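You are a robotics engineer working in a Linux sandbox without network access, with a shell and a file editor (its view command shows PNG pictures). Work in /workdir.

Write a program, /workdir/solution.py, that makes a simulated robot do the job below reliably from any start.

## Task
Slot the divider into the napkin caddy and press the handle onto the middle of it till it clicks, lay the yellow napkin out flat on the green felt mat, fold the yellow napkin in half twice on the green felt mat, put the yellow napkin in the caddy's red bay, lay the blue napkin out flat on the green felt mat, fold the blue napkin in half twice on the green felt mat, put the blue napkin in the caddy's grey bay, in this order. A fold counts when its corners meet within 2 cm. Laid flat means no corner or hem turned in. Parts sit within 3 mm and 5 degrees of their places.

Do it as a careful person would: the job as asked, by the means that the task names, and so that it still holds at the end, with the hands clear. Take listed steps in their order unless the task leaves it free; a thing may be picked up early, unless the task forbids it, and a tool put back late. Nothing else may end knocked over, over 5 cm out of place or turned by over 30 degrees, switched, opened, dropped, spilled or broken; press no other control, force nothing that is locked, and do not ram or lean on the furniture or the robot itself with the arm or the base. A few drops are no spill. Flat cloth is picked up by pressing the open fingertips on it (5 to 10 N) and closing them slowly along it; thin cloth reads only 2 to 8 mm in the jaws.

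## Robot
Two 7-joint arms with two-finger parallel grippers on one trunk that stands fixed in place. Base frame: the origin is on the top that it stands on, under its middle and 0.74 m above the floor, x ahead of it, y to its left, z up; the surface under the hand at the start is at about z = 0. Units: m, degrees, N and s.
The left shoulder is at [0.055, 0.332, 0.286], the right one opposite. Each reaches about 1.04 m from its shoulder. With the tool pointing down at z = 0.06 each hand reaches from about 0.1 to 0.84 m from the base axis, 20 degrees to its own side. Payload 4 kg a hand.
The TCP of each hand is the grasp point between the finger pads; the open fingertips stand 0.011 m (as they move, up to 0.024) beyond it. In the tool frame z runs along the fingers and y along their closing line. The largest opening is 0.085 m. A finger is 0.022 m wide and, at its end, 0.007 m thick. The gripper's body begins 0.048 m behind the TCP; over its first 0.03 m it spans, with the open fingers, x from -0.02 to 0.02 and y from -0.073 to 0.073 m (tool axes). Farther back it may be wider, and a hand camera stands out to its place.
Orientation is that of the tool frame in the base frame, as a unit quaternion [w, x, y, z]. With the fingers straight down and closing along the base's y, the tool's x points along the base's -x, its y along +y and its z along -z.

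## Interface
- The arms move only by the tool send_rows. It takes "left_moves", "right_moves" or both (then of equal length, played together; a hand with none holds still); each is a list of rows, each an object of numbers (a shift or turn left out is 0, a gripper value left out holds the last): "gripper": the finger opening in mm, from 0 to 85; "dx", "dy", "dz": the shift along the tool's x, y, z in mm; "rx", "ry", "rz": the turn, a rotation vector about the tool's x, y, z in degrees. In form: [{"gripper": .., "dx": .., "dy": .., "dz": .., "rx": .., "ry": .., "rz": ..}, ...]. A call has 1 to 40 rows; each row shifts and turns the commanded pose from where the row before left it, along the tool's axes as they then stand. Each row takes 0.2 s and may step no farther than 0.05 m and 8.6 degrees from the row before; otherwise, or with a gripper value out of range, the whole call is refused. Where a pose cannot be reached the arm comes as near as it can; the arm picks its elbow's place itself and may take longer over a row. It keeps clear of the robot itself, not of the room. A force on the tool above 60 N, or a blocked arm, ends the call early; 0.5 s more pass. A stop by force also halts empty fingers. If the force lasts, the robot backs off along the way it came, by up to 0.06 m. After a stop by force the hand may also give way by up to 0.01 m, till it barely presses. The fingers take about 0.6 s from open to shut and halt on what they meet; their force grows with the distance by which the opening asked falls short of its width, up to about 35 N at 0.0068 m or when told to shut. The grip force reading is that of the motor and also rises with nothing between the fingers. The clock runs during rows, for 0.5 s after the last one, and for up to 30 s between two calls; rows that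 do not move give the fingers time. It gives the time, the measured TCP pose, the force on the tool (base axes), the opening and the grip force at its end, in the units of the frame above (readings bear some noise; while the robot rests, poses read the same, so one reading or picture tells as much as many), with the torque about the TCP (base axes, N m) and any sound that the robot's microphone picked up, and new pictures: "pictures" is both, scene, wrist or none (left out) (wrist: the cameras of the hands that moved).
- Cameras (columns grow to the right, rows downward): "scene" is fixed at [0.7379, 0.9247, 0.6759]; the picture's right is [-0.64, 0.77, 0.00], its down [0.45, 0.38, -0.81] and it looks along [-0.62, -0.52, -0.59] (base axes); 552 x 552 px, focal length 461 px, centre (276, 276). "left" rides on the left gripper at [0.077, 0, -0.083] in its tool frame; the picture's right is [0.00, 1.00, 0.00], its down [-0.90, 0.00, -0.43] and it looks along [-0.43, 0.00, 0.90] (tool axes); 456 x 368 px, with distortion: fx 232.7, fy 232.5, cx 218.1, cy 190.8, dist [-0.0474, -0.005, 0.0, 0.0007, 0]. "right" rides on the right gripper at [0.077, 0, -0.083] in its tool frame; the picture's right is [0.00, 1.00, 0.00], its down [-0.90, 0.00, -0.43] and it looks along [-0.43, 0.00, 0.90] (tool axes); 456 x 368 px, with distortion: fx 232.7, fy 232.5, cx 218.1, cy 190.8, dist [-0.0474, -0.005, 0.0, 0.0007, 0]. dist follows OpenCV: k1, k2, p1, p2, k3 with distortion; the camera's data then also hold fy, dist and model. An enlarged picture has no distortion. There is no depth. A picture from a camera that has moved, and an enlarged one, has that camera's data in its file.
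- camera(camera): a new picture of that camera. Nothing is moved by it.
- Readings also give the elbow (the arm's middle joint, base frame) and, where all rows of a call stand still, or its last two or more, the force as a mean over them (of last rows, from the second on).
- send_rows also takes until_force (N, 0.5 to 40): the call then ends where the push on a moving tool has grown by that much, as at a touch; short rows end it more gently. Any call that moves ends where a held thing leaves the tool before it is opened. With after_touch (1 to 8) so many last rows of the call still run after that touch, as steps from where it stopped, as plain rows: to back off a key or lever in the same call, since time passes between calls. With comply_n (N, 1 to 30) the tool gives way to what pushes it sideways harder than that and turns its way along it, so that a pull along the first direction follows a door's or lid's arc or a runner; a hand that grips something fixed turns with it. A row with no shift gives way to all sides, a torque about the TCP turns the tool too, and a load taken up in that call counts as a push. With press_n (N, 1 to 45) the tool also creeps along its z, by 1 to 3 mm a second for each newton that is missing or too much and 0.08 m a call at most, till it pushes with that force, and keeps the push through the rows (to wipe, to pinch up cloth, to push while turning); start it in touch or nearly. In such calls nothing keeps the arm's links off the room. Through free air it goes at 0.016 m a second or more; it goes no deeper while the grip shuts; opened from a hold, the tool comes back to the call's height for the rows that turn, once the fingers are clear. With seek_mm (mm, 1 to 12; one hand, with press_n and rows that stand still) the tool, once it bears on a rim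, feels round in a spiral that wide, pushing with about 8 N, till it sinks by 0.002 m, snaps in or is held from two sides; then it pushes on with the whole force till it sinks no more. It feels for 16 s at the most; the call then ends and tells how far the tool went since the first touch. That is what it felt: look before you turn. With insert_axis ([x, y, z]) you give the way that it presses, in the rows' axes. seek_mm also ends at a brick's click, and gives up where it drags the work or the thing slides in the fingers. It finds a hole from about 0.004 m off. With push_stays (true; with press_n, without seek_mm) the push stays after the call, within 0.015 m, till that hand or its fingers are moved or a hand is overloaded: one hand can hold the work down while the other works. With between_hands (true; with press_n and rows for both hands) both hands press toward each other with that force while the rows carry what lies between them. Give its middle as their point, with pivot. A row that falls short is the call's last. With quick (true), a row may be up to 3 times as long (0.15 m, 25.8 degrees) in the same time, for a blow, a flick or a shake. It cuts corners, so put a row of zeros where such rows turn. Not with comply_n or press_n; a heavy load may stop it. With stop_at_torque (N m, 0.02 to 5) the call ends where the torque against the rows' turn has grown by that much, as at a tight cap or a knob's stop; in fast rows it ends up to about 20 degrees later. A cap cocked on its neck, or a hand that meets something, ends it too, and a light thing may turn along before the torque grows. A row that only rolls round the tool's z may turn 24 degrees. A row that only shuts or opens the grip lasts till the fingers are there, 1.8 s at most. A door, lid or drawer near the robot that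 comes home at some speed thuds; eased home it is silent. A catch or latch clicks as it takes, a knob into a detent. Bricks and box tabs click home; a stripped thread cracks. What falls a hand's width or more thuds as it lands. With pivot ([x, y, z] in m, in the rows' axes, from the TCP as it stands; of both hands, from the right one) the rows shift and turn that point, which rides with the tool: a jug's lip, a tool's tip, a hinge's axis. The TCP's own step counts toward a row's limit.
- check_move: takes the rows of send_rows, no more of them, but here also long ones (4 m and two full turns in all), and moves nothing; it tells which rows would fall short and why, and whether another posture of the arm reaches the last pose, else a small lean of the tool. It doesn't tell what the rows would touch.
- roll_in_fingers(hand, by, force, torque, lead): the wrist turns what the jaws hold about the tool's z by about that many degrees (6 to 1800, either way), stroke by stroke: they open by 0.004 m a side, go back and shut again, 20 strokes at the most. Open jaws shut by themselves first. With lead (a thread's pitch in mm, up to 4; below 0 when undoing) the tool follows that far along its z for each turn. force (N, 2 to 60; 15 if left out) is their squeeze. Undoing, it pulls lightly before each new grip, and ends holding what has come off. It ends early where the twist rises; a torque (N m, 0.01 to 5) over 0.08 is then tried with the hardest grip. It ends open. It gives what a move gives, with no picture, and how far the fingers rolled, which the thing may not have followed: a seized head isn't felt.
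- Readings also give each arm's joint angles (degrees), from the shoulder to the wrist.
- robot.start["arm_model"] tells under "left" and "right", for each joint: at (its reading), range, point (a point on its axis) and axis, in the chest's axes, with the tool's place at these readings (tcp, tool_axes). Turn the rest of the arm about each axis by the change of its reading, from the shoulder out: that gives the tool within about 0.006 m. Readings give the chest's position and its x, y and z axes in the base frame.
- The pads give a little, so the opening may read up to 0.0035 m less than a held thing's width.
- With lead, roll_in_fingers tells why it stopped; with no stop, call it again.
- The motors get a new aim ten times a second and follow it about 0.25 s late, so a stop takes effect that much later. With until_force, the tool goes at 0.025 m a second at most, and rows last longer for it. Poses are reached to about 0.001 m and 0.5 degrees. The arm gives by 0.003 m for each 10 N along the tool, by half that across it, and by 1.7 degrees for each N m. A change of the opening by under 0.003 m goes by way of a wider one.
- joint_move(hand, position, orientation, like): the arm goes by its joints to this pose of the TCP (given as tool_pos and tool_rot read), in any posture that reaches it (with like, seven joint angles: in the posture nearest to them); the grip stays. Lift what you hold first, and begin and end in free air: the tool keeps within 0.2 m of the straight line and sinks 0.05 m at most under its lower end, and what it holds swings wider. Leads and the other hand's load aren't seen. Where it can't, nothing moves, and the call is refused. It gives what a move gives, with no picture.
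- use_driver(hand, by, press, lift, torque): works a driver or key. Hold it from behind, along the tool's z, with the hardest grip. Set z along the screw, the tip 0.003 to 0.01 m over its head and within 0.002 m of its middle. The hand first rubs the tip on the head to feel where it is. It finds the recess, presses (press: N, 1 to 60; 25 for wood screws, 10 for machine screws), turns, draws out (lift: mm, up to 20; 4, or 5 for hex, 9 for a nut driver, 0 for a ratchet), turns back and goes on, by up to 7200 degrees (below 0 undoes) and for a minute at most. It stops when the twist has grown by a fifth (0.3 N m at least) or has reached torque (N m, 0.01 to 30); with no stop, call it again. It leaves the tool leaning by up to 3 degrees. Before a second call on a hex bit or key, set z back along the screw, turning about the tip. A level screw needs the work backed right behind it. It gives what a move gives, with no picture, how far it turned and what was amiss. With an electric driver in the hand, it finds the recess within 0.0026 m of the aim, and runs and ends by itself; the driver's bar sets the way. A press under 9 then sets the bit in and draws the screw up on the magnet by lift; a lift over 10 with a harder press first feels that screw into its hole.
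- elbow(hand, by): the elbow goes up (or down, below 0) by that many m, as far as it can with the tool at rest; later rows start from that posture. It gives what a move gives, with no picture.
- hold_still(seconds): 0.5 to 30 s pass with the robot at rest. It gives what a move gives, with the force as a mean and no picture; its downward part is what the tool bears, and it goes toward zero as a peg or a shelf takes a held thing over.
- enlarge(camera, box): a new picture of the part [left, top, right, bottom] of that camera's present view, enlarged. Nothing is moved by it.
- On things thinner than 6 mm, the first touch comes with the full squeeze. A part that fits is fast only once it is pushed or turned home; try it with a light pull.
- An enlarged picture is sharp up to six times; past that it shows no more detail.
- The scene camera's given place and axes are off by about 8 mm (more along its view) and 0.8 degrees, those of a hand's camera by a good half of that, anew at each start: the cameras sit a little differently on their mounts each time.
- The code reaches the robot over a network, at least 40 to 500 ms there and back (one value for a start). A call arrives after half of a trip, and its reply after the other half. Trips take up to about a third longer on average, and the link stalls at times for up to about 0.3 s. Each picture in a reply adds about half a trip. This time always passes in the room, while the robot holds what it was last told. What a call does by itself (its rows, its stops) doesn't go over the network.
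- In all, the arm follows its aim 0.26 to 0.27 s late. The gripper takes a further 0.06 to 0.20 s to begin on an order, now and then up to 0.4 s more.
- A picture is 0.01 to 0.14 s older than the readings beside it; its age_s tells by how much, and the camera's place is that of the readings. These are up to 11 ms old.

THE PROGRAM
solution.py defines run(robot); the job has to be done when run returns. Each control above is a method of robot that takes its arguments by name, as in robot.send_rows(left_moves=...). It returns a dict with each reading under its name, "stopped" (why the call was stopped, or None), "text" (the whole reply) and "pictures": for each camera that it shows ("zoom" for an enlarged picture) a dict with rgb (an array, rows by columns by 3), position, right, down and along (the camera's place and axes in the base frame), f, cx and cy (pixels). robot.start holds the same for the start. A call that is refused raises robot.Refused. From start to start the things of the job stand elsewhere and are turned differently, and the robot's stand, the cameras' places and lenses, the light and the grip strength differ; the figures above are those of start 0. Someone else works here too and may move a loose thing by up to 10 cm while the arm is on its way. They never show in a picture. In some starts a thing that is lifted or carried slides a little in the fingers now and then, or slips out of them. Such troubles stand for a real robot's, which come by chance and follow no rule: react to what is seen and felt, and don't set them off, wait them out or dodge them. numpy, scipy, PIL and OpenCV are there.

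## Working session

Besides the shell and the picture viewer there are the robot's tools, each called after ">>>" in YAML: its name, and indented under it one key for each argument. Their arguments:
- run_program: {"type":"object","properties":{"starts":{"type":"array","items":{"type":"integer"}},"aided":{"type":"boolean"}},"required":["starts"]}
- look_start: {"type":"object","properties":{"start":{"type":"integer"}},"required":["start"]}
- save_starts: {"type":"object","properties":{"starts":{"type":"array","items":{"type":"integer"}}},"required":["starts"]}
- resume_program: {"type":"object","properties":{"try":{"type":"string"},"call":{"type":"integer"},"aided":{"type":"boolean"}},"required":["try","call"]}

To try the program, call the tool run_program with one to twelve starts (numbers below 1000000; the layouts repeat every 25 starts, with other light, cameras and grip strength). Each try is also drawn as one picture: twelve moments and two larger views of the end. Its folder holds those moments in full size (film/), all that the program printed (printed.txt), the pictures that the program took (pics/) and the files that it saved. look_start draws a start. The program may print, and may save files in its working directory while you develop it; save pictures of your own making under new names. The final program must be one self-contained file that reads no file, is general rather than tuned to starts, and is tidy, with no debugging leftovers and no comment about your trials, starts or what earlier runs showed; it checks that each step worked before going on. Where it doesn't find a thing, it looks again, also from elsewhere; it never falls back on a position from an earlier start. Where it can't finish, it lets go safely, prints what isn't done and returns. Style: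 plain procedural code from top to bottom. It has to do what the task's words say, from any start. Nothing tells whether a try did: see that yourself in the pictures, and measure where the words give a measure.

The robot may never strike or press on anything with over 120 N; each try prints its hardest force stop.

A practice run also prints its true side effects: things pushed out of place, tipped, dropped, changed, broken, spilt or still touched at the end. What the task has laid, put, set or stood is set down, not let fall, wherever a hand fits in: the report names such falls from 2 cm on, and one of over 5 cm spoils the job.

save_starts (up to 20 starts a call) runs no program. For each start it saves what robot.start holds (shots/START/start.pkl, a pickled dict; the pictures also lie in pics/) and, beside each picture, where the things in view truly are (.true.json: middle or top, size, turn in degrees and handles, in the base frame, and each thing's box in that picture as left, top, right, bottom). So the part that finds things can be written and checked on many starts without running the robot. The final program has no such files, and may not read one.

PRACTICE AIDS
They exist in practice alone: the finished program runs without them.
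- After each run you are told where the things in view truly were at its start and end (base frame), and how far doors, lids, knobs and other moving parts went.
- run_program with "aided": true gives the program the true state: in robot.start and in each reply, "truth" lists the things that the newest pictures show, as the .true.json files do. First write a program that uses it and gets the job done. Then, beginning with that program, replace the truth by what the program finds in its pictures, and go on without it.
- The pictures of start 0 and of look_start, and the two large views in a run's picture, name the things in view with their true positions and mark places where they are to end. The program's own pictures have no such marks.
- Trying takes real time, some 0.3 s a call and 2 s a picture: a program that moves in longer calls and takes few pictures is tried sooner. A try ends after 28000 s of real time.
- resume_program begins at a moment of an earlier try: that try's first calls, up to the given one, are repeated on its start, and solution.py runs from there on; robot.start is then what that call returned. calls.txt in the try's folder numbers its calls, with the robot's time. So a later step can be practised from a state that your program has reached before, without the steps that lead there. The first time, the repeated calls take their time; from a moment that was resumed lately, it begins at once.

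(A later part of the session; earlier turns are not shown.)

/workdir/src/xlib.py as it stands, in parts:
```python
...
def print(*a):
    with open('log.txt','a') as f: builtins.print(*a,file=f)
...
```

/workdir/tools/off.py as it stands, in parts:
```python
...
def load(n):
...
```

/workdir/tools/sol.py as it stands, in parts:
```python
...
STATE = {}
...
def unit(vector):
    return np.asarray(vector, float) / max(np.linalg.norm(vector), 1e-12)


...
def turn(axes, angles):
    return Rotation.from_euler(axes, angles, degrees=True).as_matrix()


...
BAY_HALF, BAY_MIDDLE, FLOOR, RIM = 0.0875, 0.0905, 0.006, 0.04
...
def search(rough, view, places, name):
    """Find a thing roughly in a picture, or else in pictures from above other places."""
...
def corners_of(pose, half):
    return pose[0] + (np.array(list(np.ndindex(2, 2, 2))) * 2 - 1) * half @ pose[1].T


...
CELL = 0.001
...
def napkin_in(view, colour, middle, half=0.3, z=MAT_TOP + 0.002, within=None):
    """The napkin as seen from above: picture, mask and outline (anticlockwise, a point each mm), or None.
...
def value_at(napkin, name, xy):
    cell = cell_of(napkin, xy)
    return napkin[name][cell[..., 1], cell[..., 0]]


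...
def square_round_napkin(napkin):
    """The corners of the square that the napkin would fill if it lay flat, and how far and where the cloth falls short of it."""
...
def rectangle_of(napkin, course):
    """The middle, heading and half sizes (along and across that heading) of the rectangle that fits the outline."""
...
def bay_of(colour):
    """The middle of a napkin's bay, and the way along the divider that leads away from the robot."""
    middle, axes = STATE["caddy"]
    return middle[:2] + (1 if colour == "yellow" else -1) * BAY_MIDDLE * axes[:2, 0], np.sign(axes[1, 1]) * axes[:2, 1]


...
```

View /workdir/view/a.png

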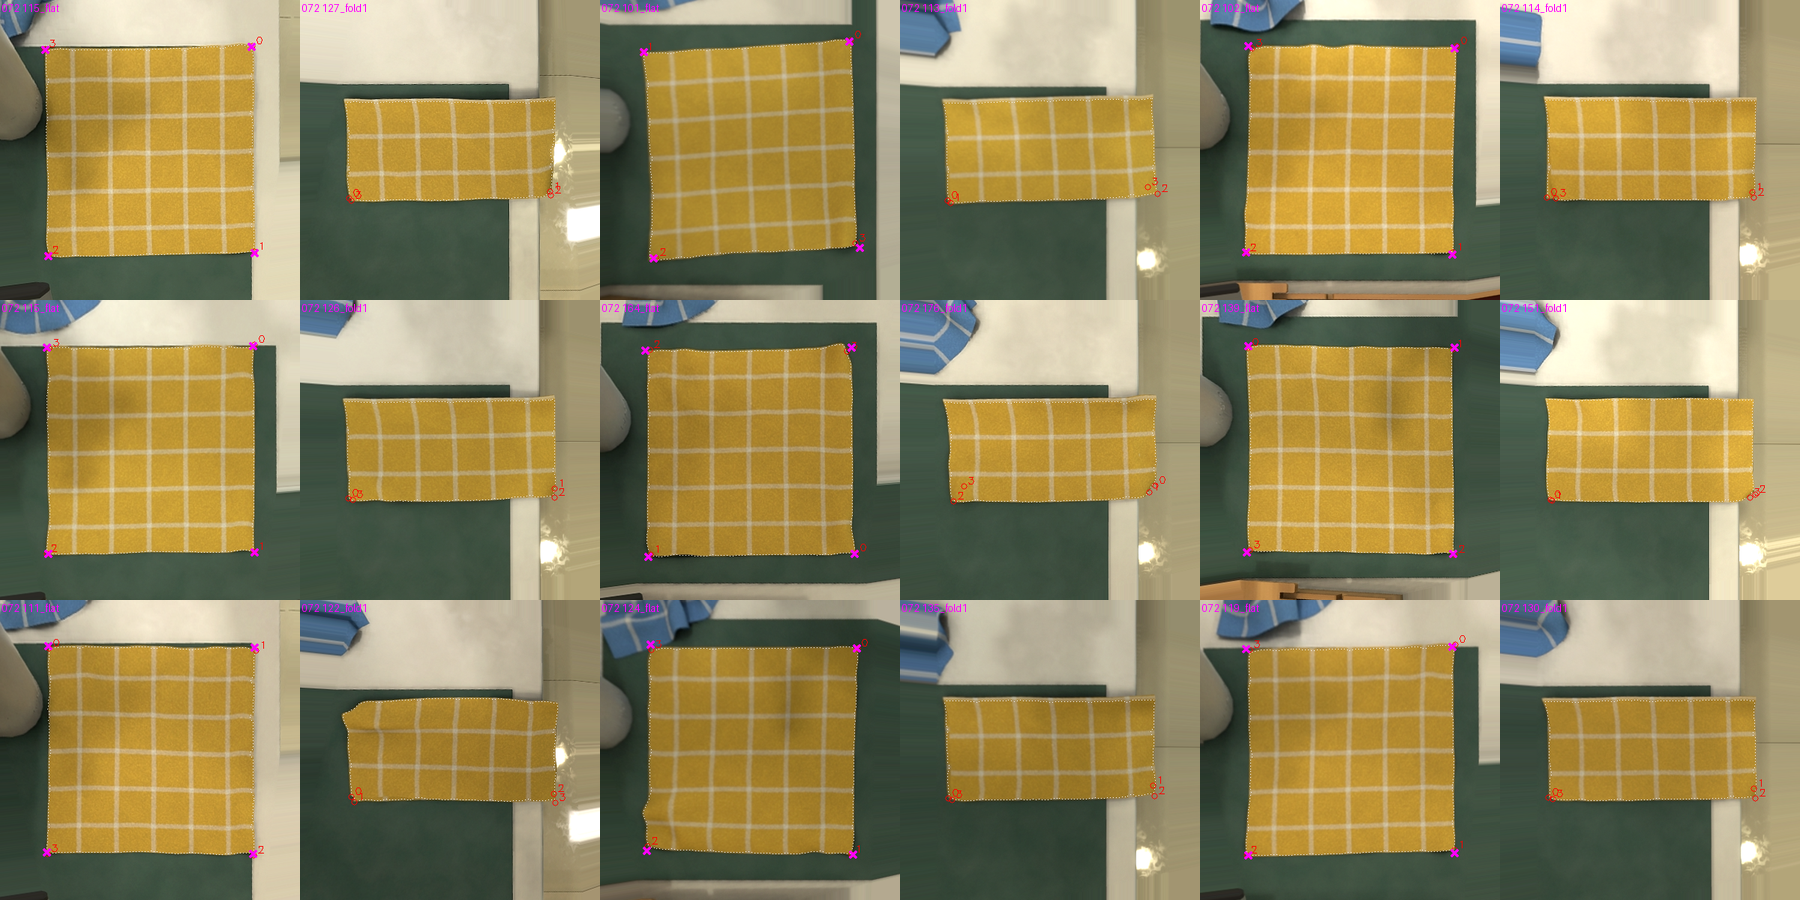

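```bash
cd /workdir && cat tools/off.py tools/mock.py tools/ed.py; ls runs/072_start704/v | sed -n '20,40p' | tr '\n' ' '; sed -n '1,200p' src/20_vision.py
```

```text
import sys,pickle,glob,json,time;sys.path.insert(0,'/workdir/tools')
from sol import *
DEV['offline']=1
def load(n):
    class R: start=pickle.load(open(f'/workdir/shots/{n}/start.pkl','rb'))
    begin(R)
    T={}
    for c in ('scene','left','right'):
        for t in json.load(open(f'/workdir/shots/{n}/pics/000_{c}.true.json'))['things']: T[t['name']]=t
    STATE['mat']=(np.r_[T['green felt mat']['top'][:2],0.0015],np.eye(3))
    c=T['napkin caddy'];note_caddy((np.array(c['centre']),turn('z',c['yaw']-90)))
    STATE['aim']={h:pose_of(REST[h]) for h in HANDS}
    return T
def views(run,pat='*'): return [pickle.load(open(f,'rb')) for f in sorted(glob.glob(f'/workdir/runs/{run}/v/{pat}.pkl'))]
def state(run,i=-1): STATE.update(pickle.load(open(sorted(glob.glob(f'/workdir/runs/{run}/state_*.pkl'))[i],'rb')))
from off import *
import sol
class Mock:
    Refused=KeyError
    def __init__(s):
        s.r=dict(STATE['reply']);s.pose={h:STATE['aim'][h] for h in HANDS};STATE['robot']=s;STATE['reply']=s.send_rows(left_moves=[{}])
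    def send_rows(s,**k):
        r=dict(s.r);r['stopped']=None
        for h in HANDS:
            p,m=s.pose[h];assert len(k.get(h+'_moves',[]))<=40
            for row in k.get(h+'_moves',[]):
                d=np.array([row.get(a,0) for a in ('dx','dy','dz')])/1e3;w=np.array([row.get(a,0) for a in ('rx','ry','rz')])
                assert k.get('quick') or (np.linalg.norm(d)<=0.05 and np.linalg.norm(w)<=8.6),row
                p=p+m@d;m=m@Rotation.from_rotvec(w,degrees=True).as_matrix()
                if 'gripper' in row: assert 0<=row['gripper']<=85;r[h+'_grip_width']=max(row['gripper']/1e3,0.0025)
            s.pose[h]=p,m;r[h+'_tool_pos']=list(p);r[h+'_tool_rot']=list(np.roll(Rotation.from_matrix(m).as_quat(),1))
            r[h+'_contact_force']=r[h+'_mean force']=np.array([0,0,k.get('press_n',0)]);r[h+'_elbow']=solve_arm(h,p[None],m[None])[1][0]
        r['t']+=0.5+0.2*max(len(k.get(h+'_moves',[])) for h in HANDS);s.r=r;return r
def mock(n):
    T=load(n);Mock();STATE['front']=STATE['mat'][0][0]+0.223
    sol.snapshot=sol.close_up=sol.dev_snap=sol.dev_mark=sol.dev_tips=lambda *a,**k:None
    return T
def err():
    e=sys.exc_info();return repr(e[1])+' '+">".join("%s:%d"%(f.name,f.lineno) for f in traceback.extract_tb(e[2])[-4:])
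def sub(f,*pairs):
    s=open(f).read()
    for a,b in zip(pairs[::2],pairs[1::2]):
        assert s.count(a)==1,(f,a,s.count(a))
        s=s.replace(a,b)
    open(f,'w').write(s)
def between(f,a,b,new):
    s=open(f).read();i=s.index(a);j=s.index(b,i);open(f,'w').write(s[:i]+new+s[j:])
068_left_look_at_napkin.pkl 075_scene_dev_snap.pkl 080_left_look_down.pkl 081_left_look_at_napkin.pkl 088_scene_dev_snap.pkl 093_left_look_down.pkl 094_left_look_at_napkin.pkl 101_left_look_down.pkl 102_left_look_at_napkin.pkl 109_left_look_down.pkl 110_left_look_at_napkin.pkl 117_left_look_down.pkl 118_left_look_at_napkin.pkl 126_left_look_down.pkl 127_left_look_at_napkin.pkl 134_left_look_down.pkl 135_left_look_at_napkin.pkl 142_left_look_down.pkl 143_left_look_at_napkin.pkl 150_scene_dev_snap.pkl 155_left_look_down.pkl # ---------------------------------------------------------------- seeing

# Colours as ranges of log(red / green) and log(blue / green).
COLOURS = {
    "yellow": ((0.05, 0.45), (-2.5, -0.68)), "blue": ((-0.75, -0.1), (0.1, 0.7)),
    "felt": ((-0.45, -0.11), (-0.36, -0.06)), "table": ((-0.07, 0.18), (-0.3, -0.02)), "teal": ((-2, -0.55), (-0.25, 0.08)),
    "red": ((0.58, 1.3), (-0.4, 0.1)), "wood": ((0.18, 0.6), (-1.2, -0.38)), "brown": ((0.15, 0.53), (-0.42, -0.1))}
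FELT = np.array([46.0, 59.0, 47.5])


def balanced(rgb, camera):
    return np.clip(np.round(rgb * STATE["gain"][camera]), 0, 255).astype(np.uint8)


def view_of(picture, camera):
    """A picture with its camera's data; for a hand's camera also the pixels that the fingers leave free."""
    view = {"camera": camera, "rgb": balanced(picture["rgb"], camera), "given_pos": np.array(picture["position"]),
            "given_axes": np.array([picture["right"], picture["down"], picture["along"]]),
            "f": np.array([picture["f"], picture.get("fy", picture["f"])]),
            "centre": np.array([picture["cx"], picture["cy"]]) - 0.5, "dist": np.array(picture.get("dist", [0.0] * 5))}
    view["pos"], view["axes"] = mounted(view, STATE["mount"][camera])
    view["free"] = np.ones(view["rgb"].shape[:2], np.uint8)
    if camera in HANDS:
        rot = view["given_axes"].T @ CAMERA_AXES
        view["tool"] = view["given_pos"] - rot @ CAMERA_AT, rot
        jaw = opening(camera) / 2
        end = TCP_TO_TIP + 0.002 - 0.013 * (jaw / 0.0425) ** 2
        boxes = [(0.013, (jaw - 0.002, jaw + 0.016), (-0.03, end)), (0.021, (jaw - 0.002, jaw + 0.036), (-0.04, end - 0.036)),
                 (0.021, (0, 0.075), (-0.07, -0.045))]
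        for side in (1, -1):
            for half, ys, zs in boxes:
                box = np.array([[x, side * y, z] for x in (-half, half) for y in ys for z in zs])
                outline = project(dict(view, dist=np.zeros(5)), view["tool"][0] + box @ rot.T)
                cv2.fillConvexPoly(view["free"], cv2.convexHull(outline.round().astype(np.int32)), 0)
    return view


def mounted(view, error):
    """A camera's place and axes, corrected by its mounting error (shift and turn in its own axes)."""
    axes = view["given_axes"]
    return view["given_pos"] + error[:3] @ axes, Rotation.from_rotvec(error[3:]).as_matrix() @ axes


def project(view, points):
    local = (np.asarray(points) - view["pos"]) @ view["axes"].T
    xy = np.clip(local[..., :2] / np.maximum(local[..., 2:], 1e-3), -1.8, 1.8)
    k1, k2, p1, p2, _ = view["dist"]
    x, y, r2 = xy[..., 0], xy[..., 1], np.minimum((xy ** 2).sum(-1), 3)
    radial = 1 + k1 * r2 + k2 * r2 ** 2
    bent = np.stack([x * radial + 2 * p1 * x * y + p2 * (r2 + 2 * x * x), y * radial + p1 * (r2 + 2 * y * y) + 2 * p2 * x * y], -1)
    return bent * view["f"] + view["centre"]


def rays(view, pixels):
    xy = ((np.reshape(pixels, (-1, 1, 2)) - view["centre"]) / view["f"]).astype(float)
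    xy = cv2.undistortPoints(xy, np.eye(3), view["dist"])[:, 0]
    return np.c_[xy, np.ones(len(xy))] @ view["axes"]


def on_level(view, pixels, z):
    d = rays(view, pixels)
    return view["pos"] + d * ((z - view["pos"][2]) / d[:, 2])[:, None]


def sample(view, points):
    """The colours at a two-dimensional array of points in the room, and which of them are in sight."""
    pixels = project(view, points).astype(np.float32)
    rgb = cv2.remap(view["rgb"].astype(np.float32), pixels, None, cv2.INTER_LINEAR, borderMode=cv2.BORDER_REPLICATE)
    return rgb, cv2.remap(view["free"], pixels, None, cv2.INTER_NEAREST) > 0


def outline_mask(view, points):
    """The pixels that the convex body round these points covers."""
    return cv2.fillConvexPoly(np.zeros_like(view["free"]), cv2.convexHull(project(view, points).round().astype(np.int32)), 1)


def level_grid(middle, half, z, cell):
    ticks = np.arange(-half, half, cell)
    return np.stack(np.broadcast_arrays(middle[0] + ticks[None], middle[1] + ticks[:, None], z), -1)


def chroma(rgb):
    log = np.log(np.asarray(rgb, np.float32) + 4)
    return log[..., 0] - log[..., 1], log[..., 2] - log[..., 1]


def coloured(rgb, name):
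    (red, blue), (reds, blues) = chroma(rgb), COLOURS[name]
    return (red > reds[0]) & (red < reds[1]) & (blue > blues[0]) & (blue < blues[1]) & (np.max(rgb, -1) > 16)


def disc(radius):
    return cv2.getStructuringElement(cv2.MORPH_ELLIPSE, (2 * radius + 1, 2 * radius + 1))


def opened(mask, radius):
    return cv2.morphologyEx(mask.astype(np.uint8), cv2.MORPH_OPEN, disc(radius)) > 0


def closed(mask, radius):
    return cv2.morphologyEx(mask.astype(np.uint8), cv2.MORPH_CLOSE, disc(radius)) > 0


def largest(mask):
    labels, count = ndimage.label(mask)
    return labels == 1 + np.argmax(np.bincount(labels.ravel())[1:]) if count else mask


def snapshot(camera):
    view = view_of(STATE["robot"].camera(camera=camera)["pictures"][camera], camera)
    dev_view(view)  # DEV
    return view


def close_up(camera, points):
    """An enlarged picture of the part of a camera's view that holds these points."""
    lens = STATE["lens"][camera]
    if camera in HANDS:
        pos, rot = measured(camera)
        lens = dict(lens, given_pos=pos + rot @ CAMERA_AT, given_axes=CAMERA_AXES @ rot.T)
    lens["pos"], lens["axes"] = mounted(lens, STATE["mount"][camera])
    size = np.array(lens["rgb"].shape[1::-1])
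    pixels = project(lens, np.reshape(points, (-1, 3)))
    low = np.clip(pixels.min(0), 0, size - 40)
    high = np.clip(pixels.max(0), low + 40, size)
    box = [int(v) for v in (*low, *high)]
    view = view_of(STATE["robot"].enlarge(camera=camera, box=box)["pictures"]["zoom"], camera)
    dev_view(view)  # DEV
    return view


def square_round(middle, half, z):
    return np.array([[middle[0] + a * half, middle[1] + b * half, z] for a in (-1, 1) for b in (-1, 1)])


def viewpoint(hand, target, height, yaw=None, other=None):
    """A stance from which the hand's camera looks down on a point from about this height, past its fingers."""
    stances, costs = [], []
    for heading_ in range(-180, 180, 15):
        for slant, side in [(0, 0)] + [(s, a) for s in (8, 16, 26, 38) for a in range(0, 360, 45)]:
            s = stance((0, 0), 0, heading_, 11 * toward(heading_) + slant * toward(side))
            stances.append(s)
            costs.append(slant / 12 + (0 if yaw is None else abs(wrap(heading_ - yaw)) / 20))
    stances = np.array(stances)
    pos, rot = pose_of(stances)
    sight = rot @ [-np.sin(np.radians(11)), 0, np.cos(np.radians(11))]
    stances[:, :3] = np.r_[target[:2], 0] - height * sight - (pos + rot @ CAMERA_AT)
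    return easiest(hand, stances, np.where(stances[:, 2] > 0.09, costs, np.inf), other)


def find_shape(view, layers, near, half, period=360, cell=0.003):
    """The place and turn at which a pattern of colours fits the picture best, as a pose, and its score.

    Each layer is (colour, height, rectangles). A rectangle is (x, y, half length, half width, weight)
    and covers those before it.
    """
    size = max(np.hypot(abs(x) + a, abs(y) + b) for _, _, rectangles in layers for x, y, a, b, _ in rectangles)
    masks = []
    for colour, z, _ in layers:
        rgb, seen = sample(view, level_grid(near, half + size, z, cell))
        masks.append((coloured(cv2.GaussianBlur(rgb, (0, 0), 0.6), colour) & seen).astype(np.float32))
    best = None, -np.inf
    for angle in range(0, period, 3):
        local = level_grid((0, 0), size, 0, cell) @ turn("z", angle)
        total, most = 0, 0
        for mask, (_, _, rectangles) in zip(masks, layers):
            pattern = np.zeros(local.shape[:2], np.float32)
            for x, y, a, b, weight in rectangles:
                pattern[(np.abs(local[..., 0] - x) < a) & (np.abs(local[..., 1] - y) < b)] = weight
            total, most = total + cv2.matchTemplate(mask, pattern, cv2.TM_CCORR), most + pattern[pattern > 0].sum()
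        _, score, _, at = cv2.minMaxLoc(total / most)
        if score > best[1]:
            best = (np.r_[np.asarray(near[:2]) - half + np.array(at) * cell, 0], turn("z", angle)), score
    return best


def find_edge(view, start, end, outward, is_edge, reach):
    """Pixels on a colour step near the line from start to end, and how many were looked for.

    is_edge(inner, outer) tells from the colours on both sides whether a step is the wanted one.
    """
    count = int(np.clip(np.linalg.norm(end - start) / 0.004, 10, 40))
    points = np.linspace(start, end, count)
    pixels = project(view, points)
    along = project(view, points + 0.001 * unit(end - start)) - pixels
    across = along[:, ::-1] * [1, -1] / np.maximum(np.linalg.norm(along, axis=1), 1e-9)[:, None]
    across *= np.sign(((project(view, points + 0.001 * outward) - pixels) * across).sum(1))[:, None]
    span = min(reach * view["f"][0] / np.linalg.norm(points[count // 2] - view["pos"]), 120) + 5
    ticks = np.arange(-span, span, 0.25)
    grid = (pixels[:, None] + ticks[None, :, None] * across[:, None]).astype(np.float32)
    rgb = cv2.remap(cv2.GaussianBlur(view["rgb"].astype(np.float32), (0, 0), 0.7), grid, None, cv2.INTER_LINEAR)
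    free = ndimage.minimum_filter1d(cv2.remap(view["free"], grid, None, cv2.INTER_NEAREST), 29, axis=1)[:, 12:-12]
    slope = np.linalg.norm(rgb[:, 14:-10] - rgb[:, 10:-14], axis=2)
    peak = (slope >= ndimage.maximum_filter1d(slope, 13, axis=1)) & is_edge(rgb[:, :-24], rgb[:, 24:]) & (free > 0)
    found = []
    for i in range(count):
        k = int(np.argmax(slope[i] * peak[i]))
        if peak[i, k] and 4 <= k < slope.shape[1] - 4:
            weights = np.maximum(slope[i, k - 4:k + 5] - 0.6 * slope[i, k], 0)
            found.append(pixels[i] + across[i] * (weights @ ticks[k + 8:k + 17]) / max(weights.sum(), 1e-9))
```

```bash
cd /workdir && cat > tools/cache.py <<'EOF'
# cache napkin dicts of all looks with truth: python3 tools/cache.py 071 072
from off import *
import re,os
def looks(run):
    f='/tmp/looks_%s.pkl'%run
    if os.path.exists(f): return pickle.load(open(f,'rb'))
    out=[]
    for r in sorted(glob.glob('/workdir/runs/%s*'%run)):
        t=open(r+'/log.txt').read()
        for sf in sorted(glob.glob(r+'/state_*.pkl')):
            n=int(sf[-7:-4]);vs=glob.glob(r+'/v/%03d_*look_*'%n);m=re.search(r'\[%d \d+s\] TRUTH  (\w+) napkin'%n,t)
            if not vs or not m: continue
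            sh=re.search(r'\[%d \d+s\] share (\S+)'%n,t)
            STATE.update(pickle.load(open(sf,'rb')));col=m.group(1);stage=STATE['memory '+col]['stage']
            if stage==0 and (not sh or float(sh.group(1))<0.9): continue
            v=pickle.load(open(vs[0],'rb'));c=np.array(v['truth'][col+' napkin']['own_corners']);mid=np.array(v['truth'][col+' napkin']['centre'][:2])
            if stage==3:
                bay=bay_of(col)[0];nap=napkin_in(v,col,bay,0.2,FLOOR+0.004,corners_of((np.r_[bay,FLOOR],STATE['caddy'][1]),np.array([BAY_HALF-0.002,BAY_HALF-0.002,0])))
            else: nap=napkin_in(v,col,mid,0.22)
            if nap is None: continue
            nap['rgb']=nap['rgb'].astype(np.float16);nap['paleness']=nap['paleness'].astype(np.float16)
            out.append(dict(id='%s/%s:%d'%(run,r.split('start')[-1],n),stage=stage,colour=col,c=c,nap=nap,view=vs[0],front=STATE['front'],caddy=STATE['caddy'],open=v['truth'][col+' napkin'].get('lies_open')))
    pickle.dump(out,open(f,'wb'));return out
EOF
cat > /tmp/a.py <<'EOF'
import sys;sys.path.insert(0,'/workdir/tools')
from cache import *
def blunt(nap,square):
    line=nap['outline'];out=[]
    for corner in square:
        i=np.argmax(line@unit(corner-square.mean(0)))
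        a,b,c,d=(line[(i+k)%len(line)] for k in (-50,-22,22,50))
        s=np.linalg.lstsq(np.c_[b-a,d-c],c-b,rcond=None)[0]
        p=b+s[0]*(b-a);out.append((p-line[i])@unit(corner-square.mean(0)))
    return np.array(out)
for L in looks('071')+looks('072'):
    if L['stage']: continue
    nap=L['nap'];sq,gap,bare=square_round_napkin(nap)
    if gap>0.0115: continue
    c=L['c'][[np.linalg.norm(L['c'][:,:2]-s,axis=1).argmin() for s in sq]]
    tin=[(s-p[:2])@unit(s-sq.mean(0)) for s,p in zip(sq,c)]
    cg=[np.linalg.norm(nap['outline']-s,axis=1).min() for s in sq]
    print(L['id'],'g%.1f'%(gap*1000),'cg',(1000*np.array(cg)).round().astype(int),'blunt',(1000*blunt(nap,sq)).round().astype(int),'true in',(1000*np.array(tin)).round().astype(int),'z',(1000*c[:,2]).astype(int),L['open'])
EOF
python3 /tmp/a.py
```

```text
071/600:140 g6.8 cg [4 5 5 5] blunt [1 5 1 3] true in [-1  3  2 -1] z [1 4 5 1] 1.0
071/600:148 g4.3 cg [3 2 3 2] blunt [5 1 4 1] true in [ 1 -1  0 -1] z [4 5 4 4] 1.0
071/600:270 g9.9 cg [ 7  1 10  1] blunt [ 6  6 11 -5] true in [ 7 -1 22  6] z [20  4 19 21] 0.99
071/600:278 g11.0 cg [ 3  2 11  7] blunt [ 5  6 11 -2] true in [ 2 -1 23  0] z [11  4 19  3] 1.0
071/600:286 g9.5 cg [ 3  2 10  8] blunt [ 6  4 12  0] true in [ 1  0 20  0] z [12  4 16  3] 1.0
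071/600:294 g9.3 cg [1 9 3 4] blunt [ 4 10 -1  7] true in [-1 21  0  3] z [ 4 17  6 16] 0.99
071/600:311 g5.0 cg [5 2 4 5] blunt [7 6 6 2] true in [ 4 -1 17  0] z [16  4 24  4] 1.0
071/601:223 g8.0 cg [2 8 4 6] blunt [ 1  1  7 -2] true in [-2  7  3 -2] z [ 1 12  7  1] 1.0
071/601:231 g5.2 cg [3 1 2 1] blunt [ 2 10  0  4] true in [ 1  2 -1 -2] z [6 7 4 4] 1.0
071/603:133 g9.6 cg [ 6  1  8 10] blunt [-1  2  1  6] true in [ 4 -3  3  7] z [4 4 4 4] 0.97
071/603:141 g9.4 cg [9 1 6 7] blunt [1 2 1 3] true in [ 5 -3  2  2] z [1 4 4 1] 0.99
071/603:149 g7.8 cg [2 4 7 8] blunt [1 2 2 3] true in [-1  1  2  5] z [ 0  4  4 -2] 0.96
071/603:157 g5.7 cg [2 1 5 4] blunt [1 1 4 5] true in [-1 -2 -1  1] z [4 4 4 4] 1.0
071/603:245 g10.9 cg [ 9 11  8  8] blunt [14 -3  3  5] true in [ 9 14  3  6] z [4 4 4 4] 0.97
071/603:253 g7.1 cg [7 3 6 6] blunt [2 8 0 2] true in [2 2 0 2] z [1 4 4 2] 1.0
071/603:261 g3.9 cg [2 2 1 4] blunt [4 2 2 4] true in [-1 -3  0  2] z [4 4 8 4] 1.0
071/603:385 g4.7 cg [3 3 3 1] blunt [-1  2  8 -6] true in [2 0 5 1] z [ 4  6 13 12] 1.0
071/604:132 g7.5 cg [4 7 3 8] blunt [1 5 0 2] true in [ 2  4 -2  3] z [5 4 4 1] 1.0
071/605:132 g8.8 cg [3 9 5 5] blunt [ 4  4 -1  0] true in [1 6 1 3] z [4 4 5 2] 0.98
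071/605:142 g10.1 cg [ 4  4 10  4] blunt [0 4 3 2] true in [ 0  3  7 -4] z [1 4 4 1] 0.99
071/605:150 g7.6 cg [4 8 2 4] blunt [4 5 2 1] true in [ 3  1 -6  0] z [4 1 2 1] 0.99
071/605:158 g5.1 cg [2 4 5 4] blunt [0 3 5 1] true in [-1  3  1 -4] z [1 4 4 1] 1.0
071/605:166 g5.1 cg [2 2 5 2] blunt [3 3 5 3] true in [ 0  1  1 -5] z [3 4 4 4] 1.0
071/605:282 g8.8 cg [8 1 9 1] blunt [2 4 4 2] true in [ 6  1 14 -6] z [10  8 14  4] 0.99
071/605:290 g9.0 cg [9 1 8 1] blunt [2 5 3 1] true in [ 7  0 12 -5] z [13  7 14  5] 0.98
071/605:298 g8.6 cg [6 2 9 1] blunt [2 6 4 1] true in [ 5  2 13 -6] z [ 9  8 14  4] 0.99
071/605:306 g7.8 cg [0 7 2 8] blunt [5 3 2 4] true in [ 0 12 -6  6] z [ 7 14  6 13] 1.0
071/609:158 g6.5 cg [1 6 3 6] blunt [1 3 0 1] true in [-1  2  6  3] z [ 7  4 12  3] 0.99
071/609:278 g9.7 cg [ 3  9  5 10] blunt [ 4  7  5 -1] true in [-2  9  1  3] z [ 1 14  4  3] 1.0
071/609:287 g6.3 cg [6 3 5 3] blunt [5 5 4 1] true in [ 2  8  0 -2] z [-7 14  2 -1] 0.98
071/609:295 g5.5 cg [6 2 4 2] blunt [7 4 1 5] true in [ 6  0  0 -1] z [13  4  6  2] 1.0
071/611:147 g8.0 cg [2 7 6 8] blunt [ 2  2  0 -1] true in [-2  4  2  2] z [1 4 4 1] 1.0
071/611:156 g5.7 cg [1 3 2 6] blunt [4 3 3 3] true in [-2  0 -2  2] z [4 4 4 3] 1.0
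071/611:345 g9.0 cg [9 8 6 4] blunt [4 1 0 3] true in [ 5  4  3 -1] z [1 4 4 0] 1.0
071/611:353 g7.1 cg [3 2 2 7] blunt [3 4 4 6] true in [ 0 -1 -2  5] z [4 4 3 3] 1.0
071/613:160 g8.3 cg [4 2 8 0] blunt [0 3 4 0] true in [ 0  2 10 -3] z [ 5 12 13 -4] 0.98
071/613:168 g7.0 cg [3 6 0 2] blunt [2 2 4 3] true in [ 7 10 -3 -1] z [16 13  4  8] 0.99
071/613:239 g9.8 cg [ 7  1 10  1] blunt [-1  2 10  2] true in [ 4 -3  7 -3] z [4 7 4 4] 0.99
071/613:247 g8.3 cg [6 0 8 3] blunt [ 0  2 11  3] true in [ 1 -1  7 -4] z [1 7 4 0] 1.0
071/613:255 g9.3 cg [1 9 0 4] blunt [1 9 1 1] true in [-2  7 -3  1] z [7 4 4 4] 0.99
071/613:264 g8.2 cg [6 0 8 2] blunt [0 1 9 1] true in [ 1 -2  6 -5] z [1 7 4 0] 1.0
071/613:272 g8.9 cg [1 9 0 3] blunt [1 9 2 3] true in [-3  6 -3  0] z [8 4 4 4] 1.0
071/613:381 g10.6 cg [ 9  2 11  1] blunt [-4  4  7  4] true in [ 7  1 18 -1] z [ 4  8 16  4] 0.98
071/618:173 g9.9 cg [10  0  4  3] blunt [ 9  0 -2  0] true in [12  0  4  0] z [18 10 15  4] 1.0
071/618:182 g9.4 cg [3 2 1 9] blunt [0 5 1 1] true in [-2 11  0  3] z [ 1 17  9  6] 1.0
071/618:192 g4.0 cg [3 3 1 1] blunt [-2  5  1  2] true in [-2 11  0 -3] z [ 1 18  8  5] 1.0
071/618:200 g8.4 cg [8 1 1 1] blunt [8 1 1 0] true in [11 -1 -1 -2] z [18  9 10  4] 1.0
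071/618:364 g5.8 cg [3 0 6 4] blunt [ 1 -1  1  0] true in [ 0  1  7 -4] z [ 8  9 12 -9] 1.0
071/618:372 g4.1 cg [1 1 1 3] blunt [0 2 4 4] true in [-1  4 -5  2] z [ 8 12  4 11] 1.0
071/619:182 g9.3 cg [3 9 9 3] blunt [0 1 3 0] true in [1 4 1 0] z [4 4 1 1] 1.0
071/619:190 g5.9 cg [1 4 5 2] blunt [2 4 4 2] true in [-1 -1  1  0] z [4 4 4 2] 1.0
071/619:317 g9.9 cg [ 1  6  4 10] blunt [5 2 4 2] true in [-1  2  0  8] z [4 4 3 4] 1.0
071/619:325 g6.0 cg [2 6 6 4] blunt [5 1 5 3] true in [ 1  2 -1  2] z [4 4 0 1] 0.99
071/619:333 g4.2 cg [1 4 3 4] blunt [5 2 5 4] true in [-1  0 -2  2] z [4 4 3 3] 1.0
071/624:208 g11.5 cg [11  1  5  3] blunt [7 4 3 3] true in [11 -1  7  0] z [ 4  4 12  4] 0.99
071/624:216 g6.1 cg [6 1 6 3] blunt [6 2 5 1] true in [ 3 -2  7 -3] z [ 1  4 12  1] 0.99
071/624:224 g4.6 cg [1 4 1 5] blunt [3 5 1 7] true in [-3  6 -3  3] z [ 4 12  4  3] 0.99
071/624:331 g9.4 cg [9 8 3 5] blunt [3 0 6 0] true in [ 8  3 -2  1] z [4 4 1 1] 0.97
071/624:339 g5.5 cg [2 5 5 2] blunt [1 5 2 8] true in [ 1  4  0 -2] z [4 4 4 3] 0.99
072/616:107 g6.9 cg [7 5 4 5] blunt [5 2 6 2] true in [ 5  1 -1  2] z [4 4 1 1] 1.0
072/616:115 g4.2 cg [3 3 2 4] blunt [5 5 6 3] true in [ 1 -1 -1  2] z [4 4 4 3] 1.0
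072/701:101 g8.0 cg [2 3 1 8] blunt [3 0 2 4] true in [ 2  0 -3  8] z [15  6  4 11] 1.0
072/702:94 g6.9 cg [5 3 7 3] blunt [3 0 6 2] true in [ 0  2  5 -5] z [1 4 4 1] 1.0
072/702:102 g7.2 cg [4 1 7 1] blunt [2 2 6 2] true in [ 2  0  5 -5] z [4 4 4 4] 1.0
072/703:115 g4.1 cg [1 2 3 4] blunt [3 3 1 1] true in [-2  3 -2  1] z [ 4 10  4  4] 1.0
072/704:164 g8.1 cg [5 7 8 2] blunt [6 3 6 0] true in [ 4  4  8 -1] z [4 4 4 4] 1.0
072/707:139 g5.9 cg [6 3 6 2] blunt [4 4 2 1] true in [ 5  1  3 -2] z [4 4 4 4] 0.99
072/709:103 g6.3 cg [2 3 6 6] blunt [1 3 4 1] true in [-1  1  4  1] z [7 7 4 0] 1.0
072/709:111 g4.5 cg [2 2 4 5] blunt [1 3 6 2] true in [-1 -1  2  1] z [10  7  4  3] 0.99
072/713:124 g9.0 cg [3 7 9 1] blunt [3 2 8 4] true in [ 1  5  6 -1] z [9 4 4 4] 1.0
072/718:79 g10.3 cg [ 0  9  6 10] blunt [2 2 1 4] true in [-2  5  0  8] z [4 4 3 4] 1.0
072/718:95 g8.8 cg [6 0 9 2] blunt [3 4 3 1] true in [ 2 -2  5 -2] z [ 0  4  4 -4] 1.0
072/718:103 g6.3 cg [0 6 3 5] blunt [4 4 3 5] true in [-2  3 -4  3] z [4 4 1 4] 1.0
072/718:111 g9.8 cg [10  1 10  1] blunt [5 4 2 3] true in [ 5 -2  6 -4] z [1 4 4 1] 0.99
072/718:119 g8.0 cg [0 8 0 5] blunt [3 4 3 4] true in [-2  4 -4  3] z [4 4 4 4] 1.0
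```

```bash
cd /workdir && cat > /tmp/a.py <<'EOF'
import sys;sys.path.insert(0,'/workdir/tools')
from cache import *
def feats(nap,course):
    middle,course,half=rectangle_of(nap,course);ax=turn('z',course)[:2,:2]
    loc=(nap['outline']-middle)@ax
    # local edges near the open corner
    ex=np.median(loc[(loc[:,0]>0)&(abs(loc[:,1]-half[1]+0.025)<0.012),0]);ey=np.median(loc[(loc[:,1]>0)&(abs(loc[:,0]-half[0]+0.025)<0.012),1])
    ins=np.arange(0.022,0.07,CELL);g=np.stack(np.meshgrid(ex-ins,ey-ins),-1)
    p=value_at(nap,'paleness',middle+g@ax.T).astype(float)
    s=[ins[ndimage.gaussian_filter1d(p.mean(k),2).argmax()]-0.034 for k in (0,1)]
    corners=middle+(half*[[1,1],[-1,1],[-1,-1],[1,-1]])@ax.T
    gap=np.linalg.norm(np.linspace(corners,np.roll(corners,-1,0),12).reshape(-1,1,2)-nap['outline'],axis=2).min(1).max()
    return middle,ax,half,np.array([ex,ey]),np.array(s),gap,np.linalg.norm(loc-[ex,ey],axis=1).min(),(np.abs(loc)-half).max()
I=lambda v:(1000*np.array(v)).round().astype(int)
for L in sum((looks(r) for r in sys.argv[1:]),[]):
    if L['stage']<2: continue
    nap=L['nap'];c=L['c'];m=max(np.linalg.norm(a-b) for a in c for b in c)
    if m>0.07: continue
    middle,ax,half,e,s,gap,cg,over=feats(nap,0 if L['stage']==2 else 90)
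    print(L['id'],L['stage'],'max %2d'%I(m),I(2*half),'g%d cg%d o%d'%(I(gap),I(cg),I(over)),'e',I(e-half),'top',I(s),'true',*['%d,%d'%tuple(I(e-(p[:2]-middle)@ax)) for p in c[np.argsort(-c[:,2])]])
EOF
python3 /tmp/a.py 071 072
```

```text
071/600:174 2 max 12 [136 137] g6 cg7 o5 e [3 0] top [8 7] true -3,10 -2,10 9,7 3,4
071/603:184 2 max 28 [142 137] g11 cg13 o5 e [5 0] top [14  6] true 0,14 19,-1 0,19 12,1
071/603:288 2 max 59 [138 140] g18 cg12 o7 e [-6  0] top [6 8] true 13,-6 -7,24 19,33 2,52
071/603:412 2 max 30 [131 134] g3 cg2 o2 e [0 0] top [4 3] true 1,2 18,7 -2,29 8,3
071/604:158 2 max 25 [138 134] g6 cg4 o4 e [-1 -2] top [10 -1] true -3,4 3,25 4,2 4,0
071/604:183 3 max 24 [137 136] g7 cg6 o4 e [0 3] top [13 20] true 3,113 13,135 3,133 -2,129
071/605:192 2 max 11 [140 135] g5 cg3 o5 e [0 0] top [4 4] true -2,8 2,5 -2,3 7,2
071/609:184 2 max 23 [142 141] g9 cg10 o5 e [4 1] top [13 13] true 2,6 1,17 8,13 17,-1
071/609:321 2 max 37 [136 135] g9 cg12 o6 e [0 4] top [ 3 14] true 4,13 -3,29 18,-1 -1,24
071/613:298 2 max 13 [141 137] g4 cg4 o3 e [ 2 -1] top [14  6] true 5,-1 3,11 9,2 -2,4
071/618:398 2 max 16 [141 136] g3 cg2 o2 e [2 0] top [12  7] true 2,0 -2,12 -2,1 8,0
071/618:423 3 max 24 [139 136] g3 cg3 o3 e [-2  1] top [13 11] true 17,137 -1,136 -3,130 -3,138
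071/619:215 2 max 16 [137 133] g4 cg4 o4 e [0 0] top [2 6] true 7,3 -1,6 2,4 14,4
071/619:240 3 max 24 [142 133] g6 cg4 o4 e [-2  0] top [25 13] true 3,126 -3,128 21,130 5,134
071/624:249 2 max 38 [139 134] g8 cg10 o4 e [1 2] top [15 10] true 2,24 3,32 23,0 -2,11
071/624:365 2 max 41 [137 134] g8 cg2 o8 e [-1 -1] top [9 2] true 0,39 5,29 2,-1 1,0
072/616:141 2 max 21 [137 138] g4 cg5 o3 e [0 1] top [3 7] true 3,2 -1,18 0,12 9,-1
072/616:172 3 max 13 [133 138] g6 cg7 o2 e [0 2] top [2 9] true 3,8 2,9 6,0 11,0
072/701:127 2 max 22 [137 137] g3 cg5 o3 e [1 2] top [3 8] true 1,11 0,19 10,-1 4,2
072/701:159 3 max 22 [134 139] g6 cg8 o5 e [1 4] top [ 3 11] true 2,13 7,1 3,15 12,-3
072/702:128 2 max  9 [137 135] g3 cg1 o2 e [ 1 -1] top [2 2] true -1,8 0,1 -3,0 5,3
072/702:159 3 max 10 [134 136] g3 cg3 o2 e [0 1] top [3 5] true 2,4 3,-1 1,7 10,4
072/703:140 2 max 18 [138 135] g3 cg4 o2 e [1 0] top [4 4] true -3,13 4,0 3,0 10,0
072/703:171 3 max 19 [134 138] g4 cg6 o2 e [0 2] top [3 8] true -1,13 2,5 12,-2 5,0
072/704:190 2 max 32 [138 134] g4 cg3 o4 e [-2 -1] top [9 3] true -4,19 1,10 1,0 2,32
072/704:223 3 max 25 [143 133] g10 cg10 o2 e [0 0] top [16  4] true 0,17 8,8 8,1 5,26
072/707:166 2 max 11 [137 138] g5 cg6 o2 e [1 0] top [6 8] true -4,8 3,3 2,5 5,2
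072/707:197 3 max 12 [133 138] g8 cg9 o4 e [0 2] top [5 8] true 5,8 -1,12 -2,16 7,9
072/709:136 2 max 14 [139 136] g9 cg6 o2 e [1 1] top [7 9] true 5,2 8,6 -2,12 1,10
072/709:168 3 max 17 [139 138] g7 cg8 o3 e [1 1] top [9 9] true 8,0 10,3 -2,12 -2,10
072/713:149 2 max 22 [137 134] g4 cg4 o3 e [2 0] top [4 2] true 2,3 2,0 -2,19 9,0
072/713:180 3 max 59 [134 135] g4 cg5 o2 e [1 0] top [6 2] true 7,2 0,16 5,3 46,44
072/718:145 2 max 18 [137 135] g2 cg2 o2 e [1 0] top [5 3] true -1,15 2,2 0,-1 8,0
072/718:176 3 max 18 [135 137] g3 cg5 o2 e [1 2] top [5 7] true 0,14 3,5 4,-1 12,0
```

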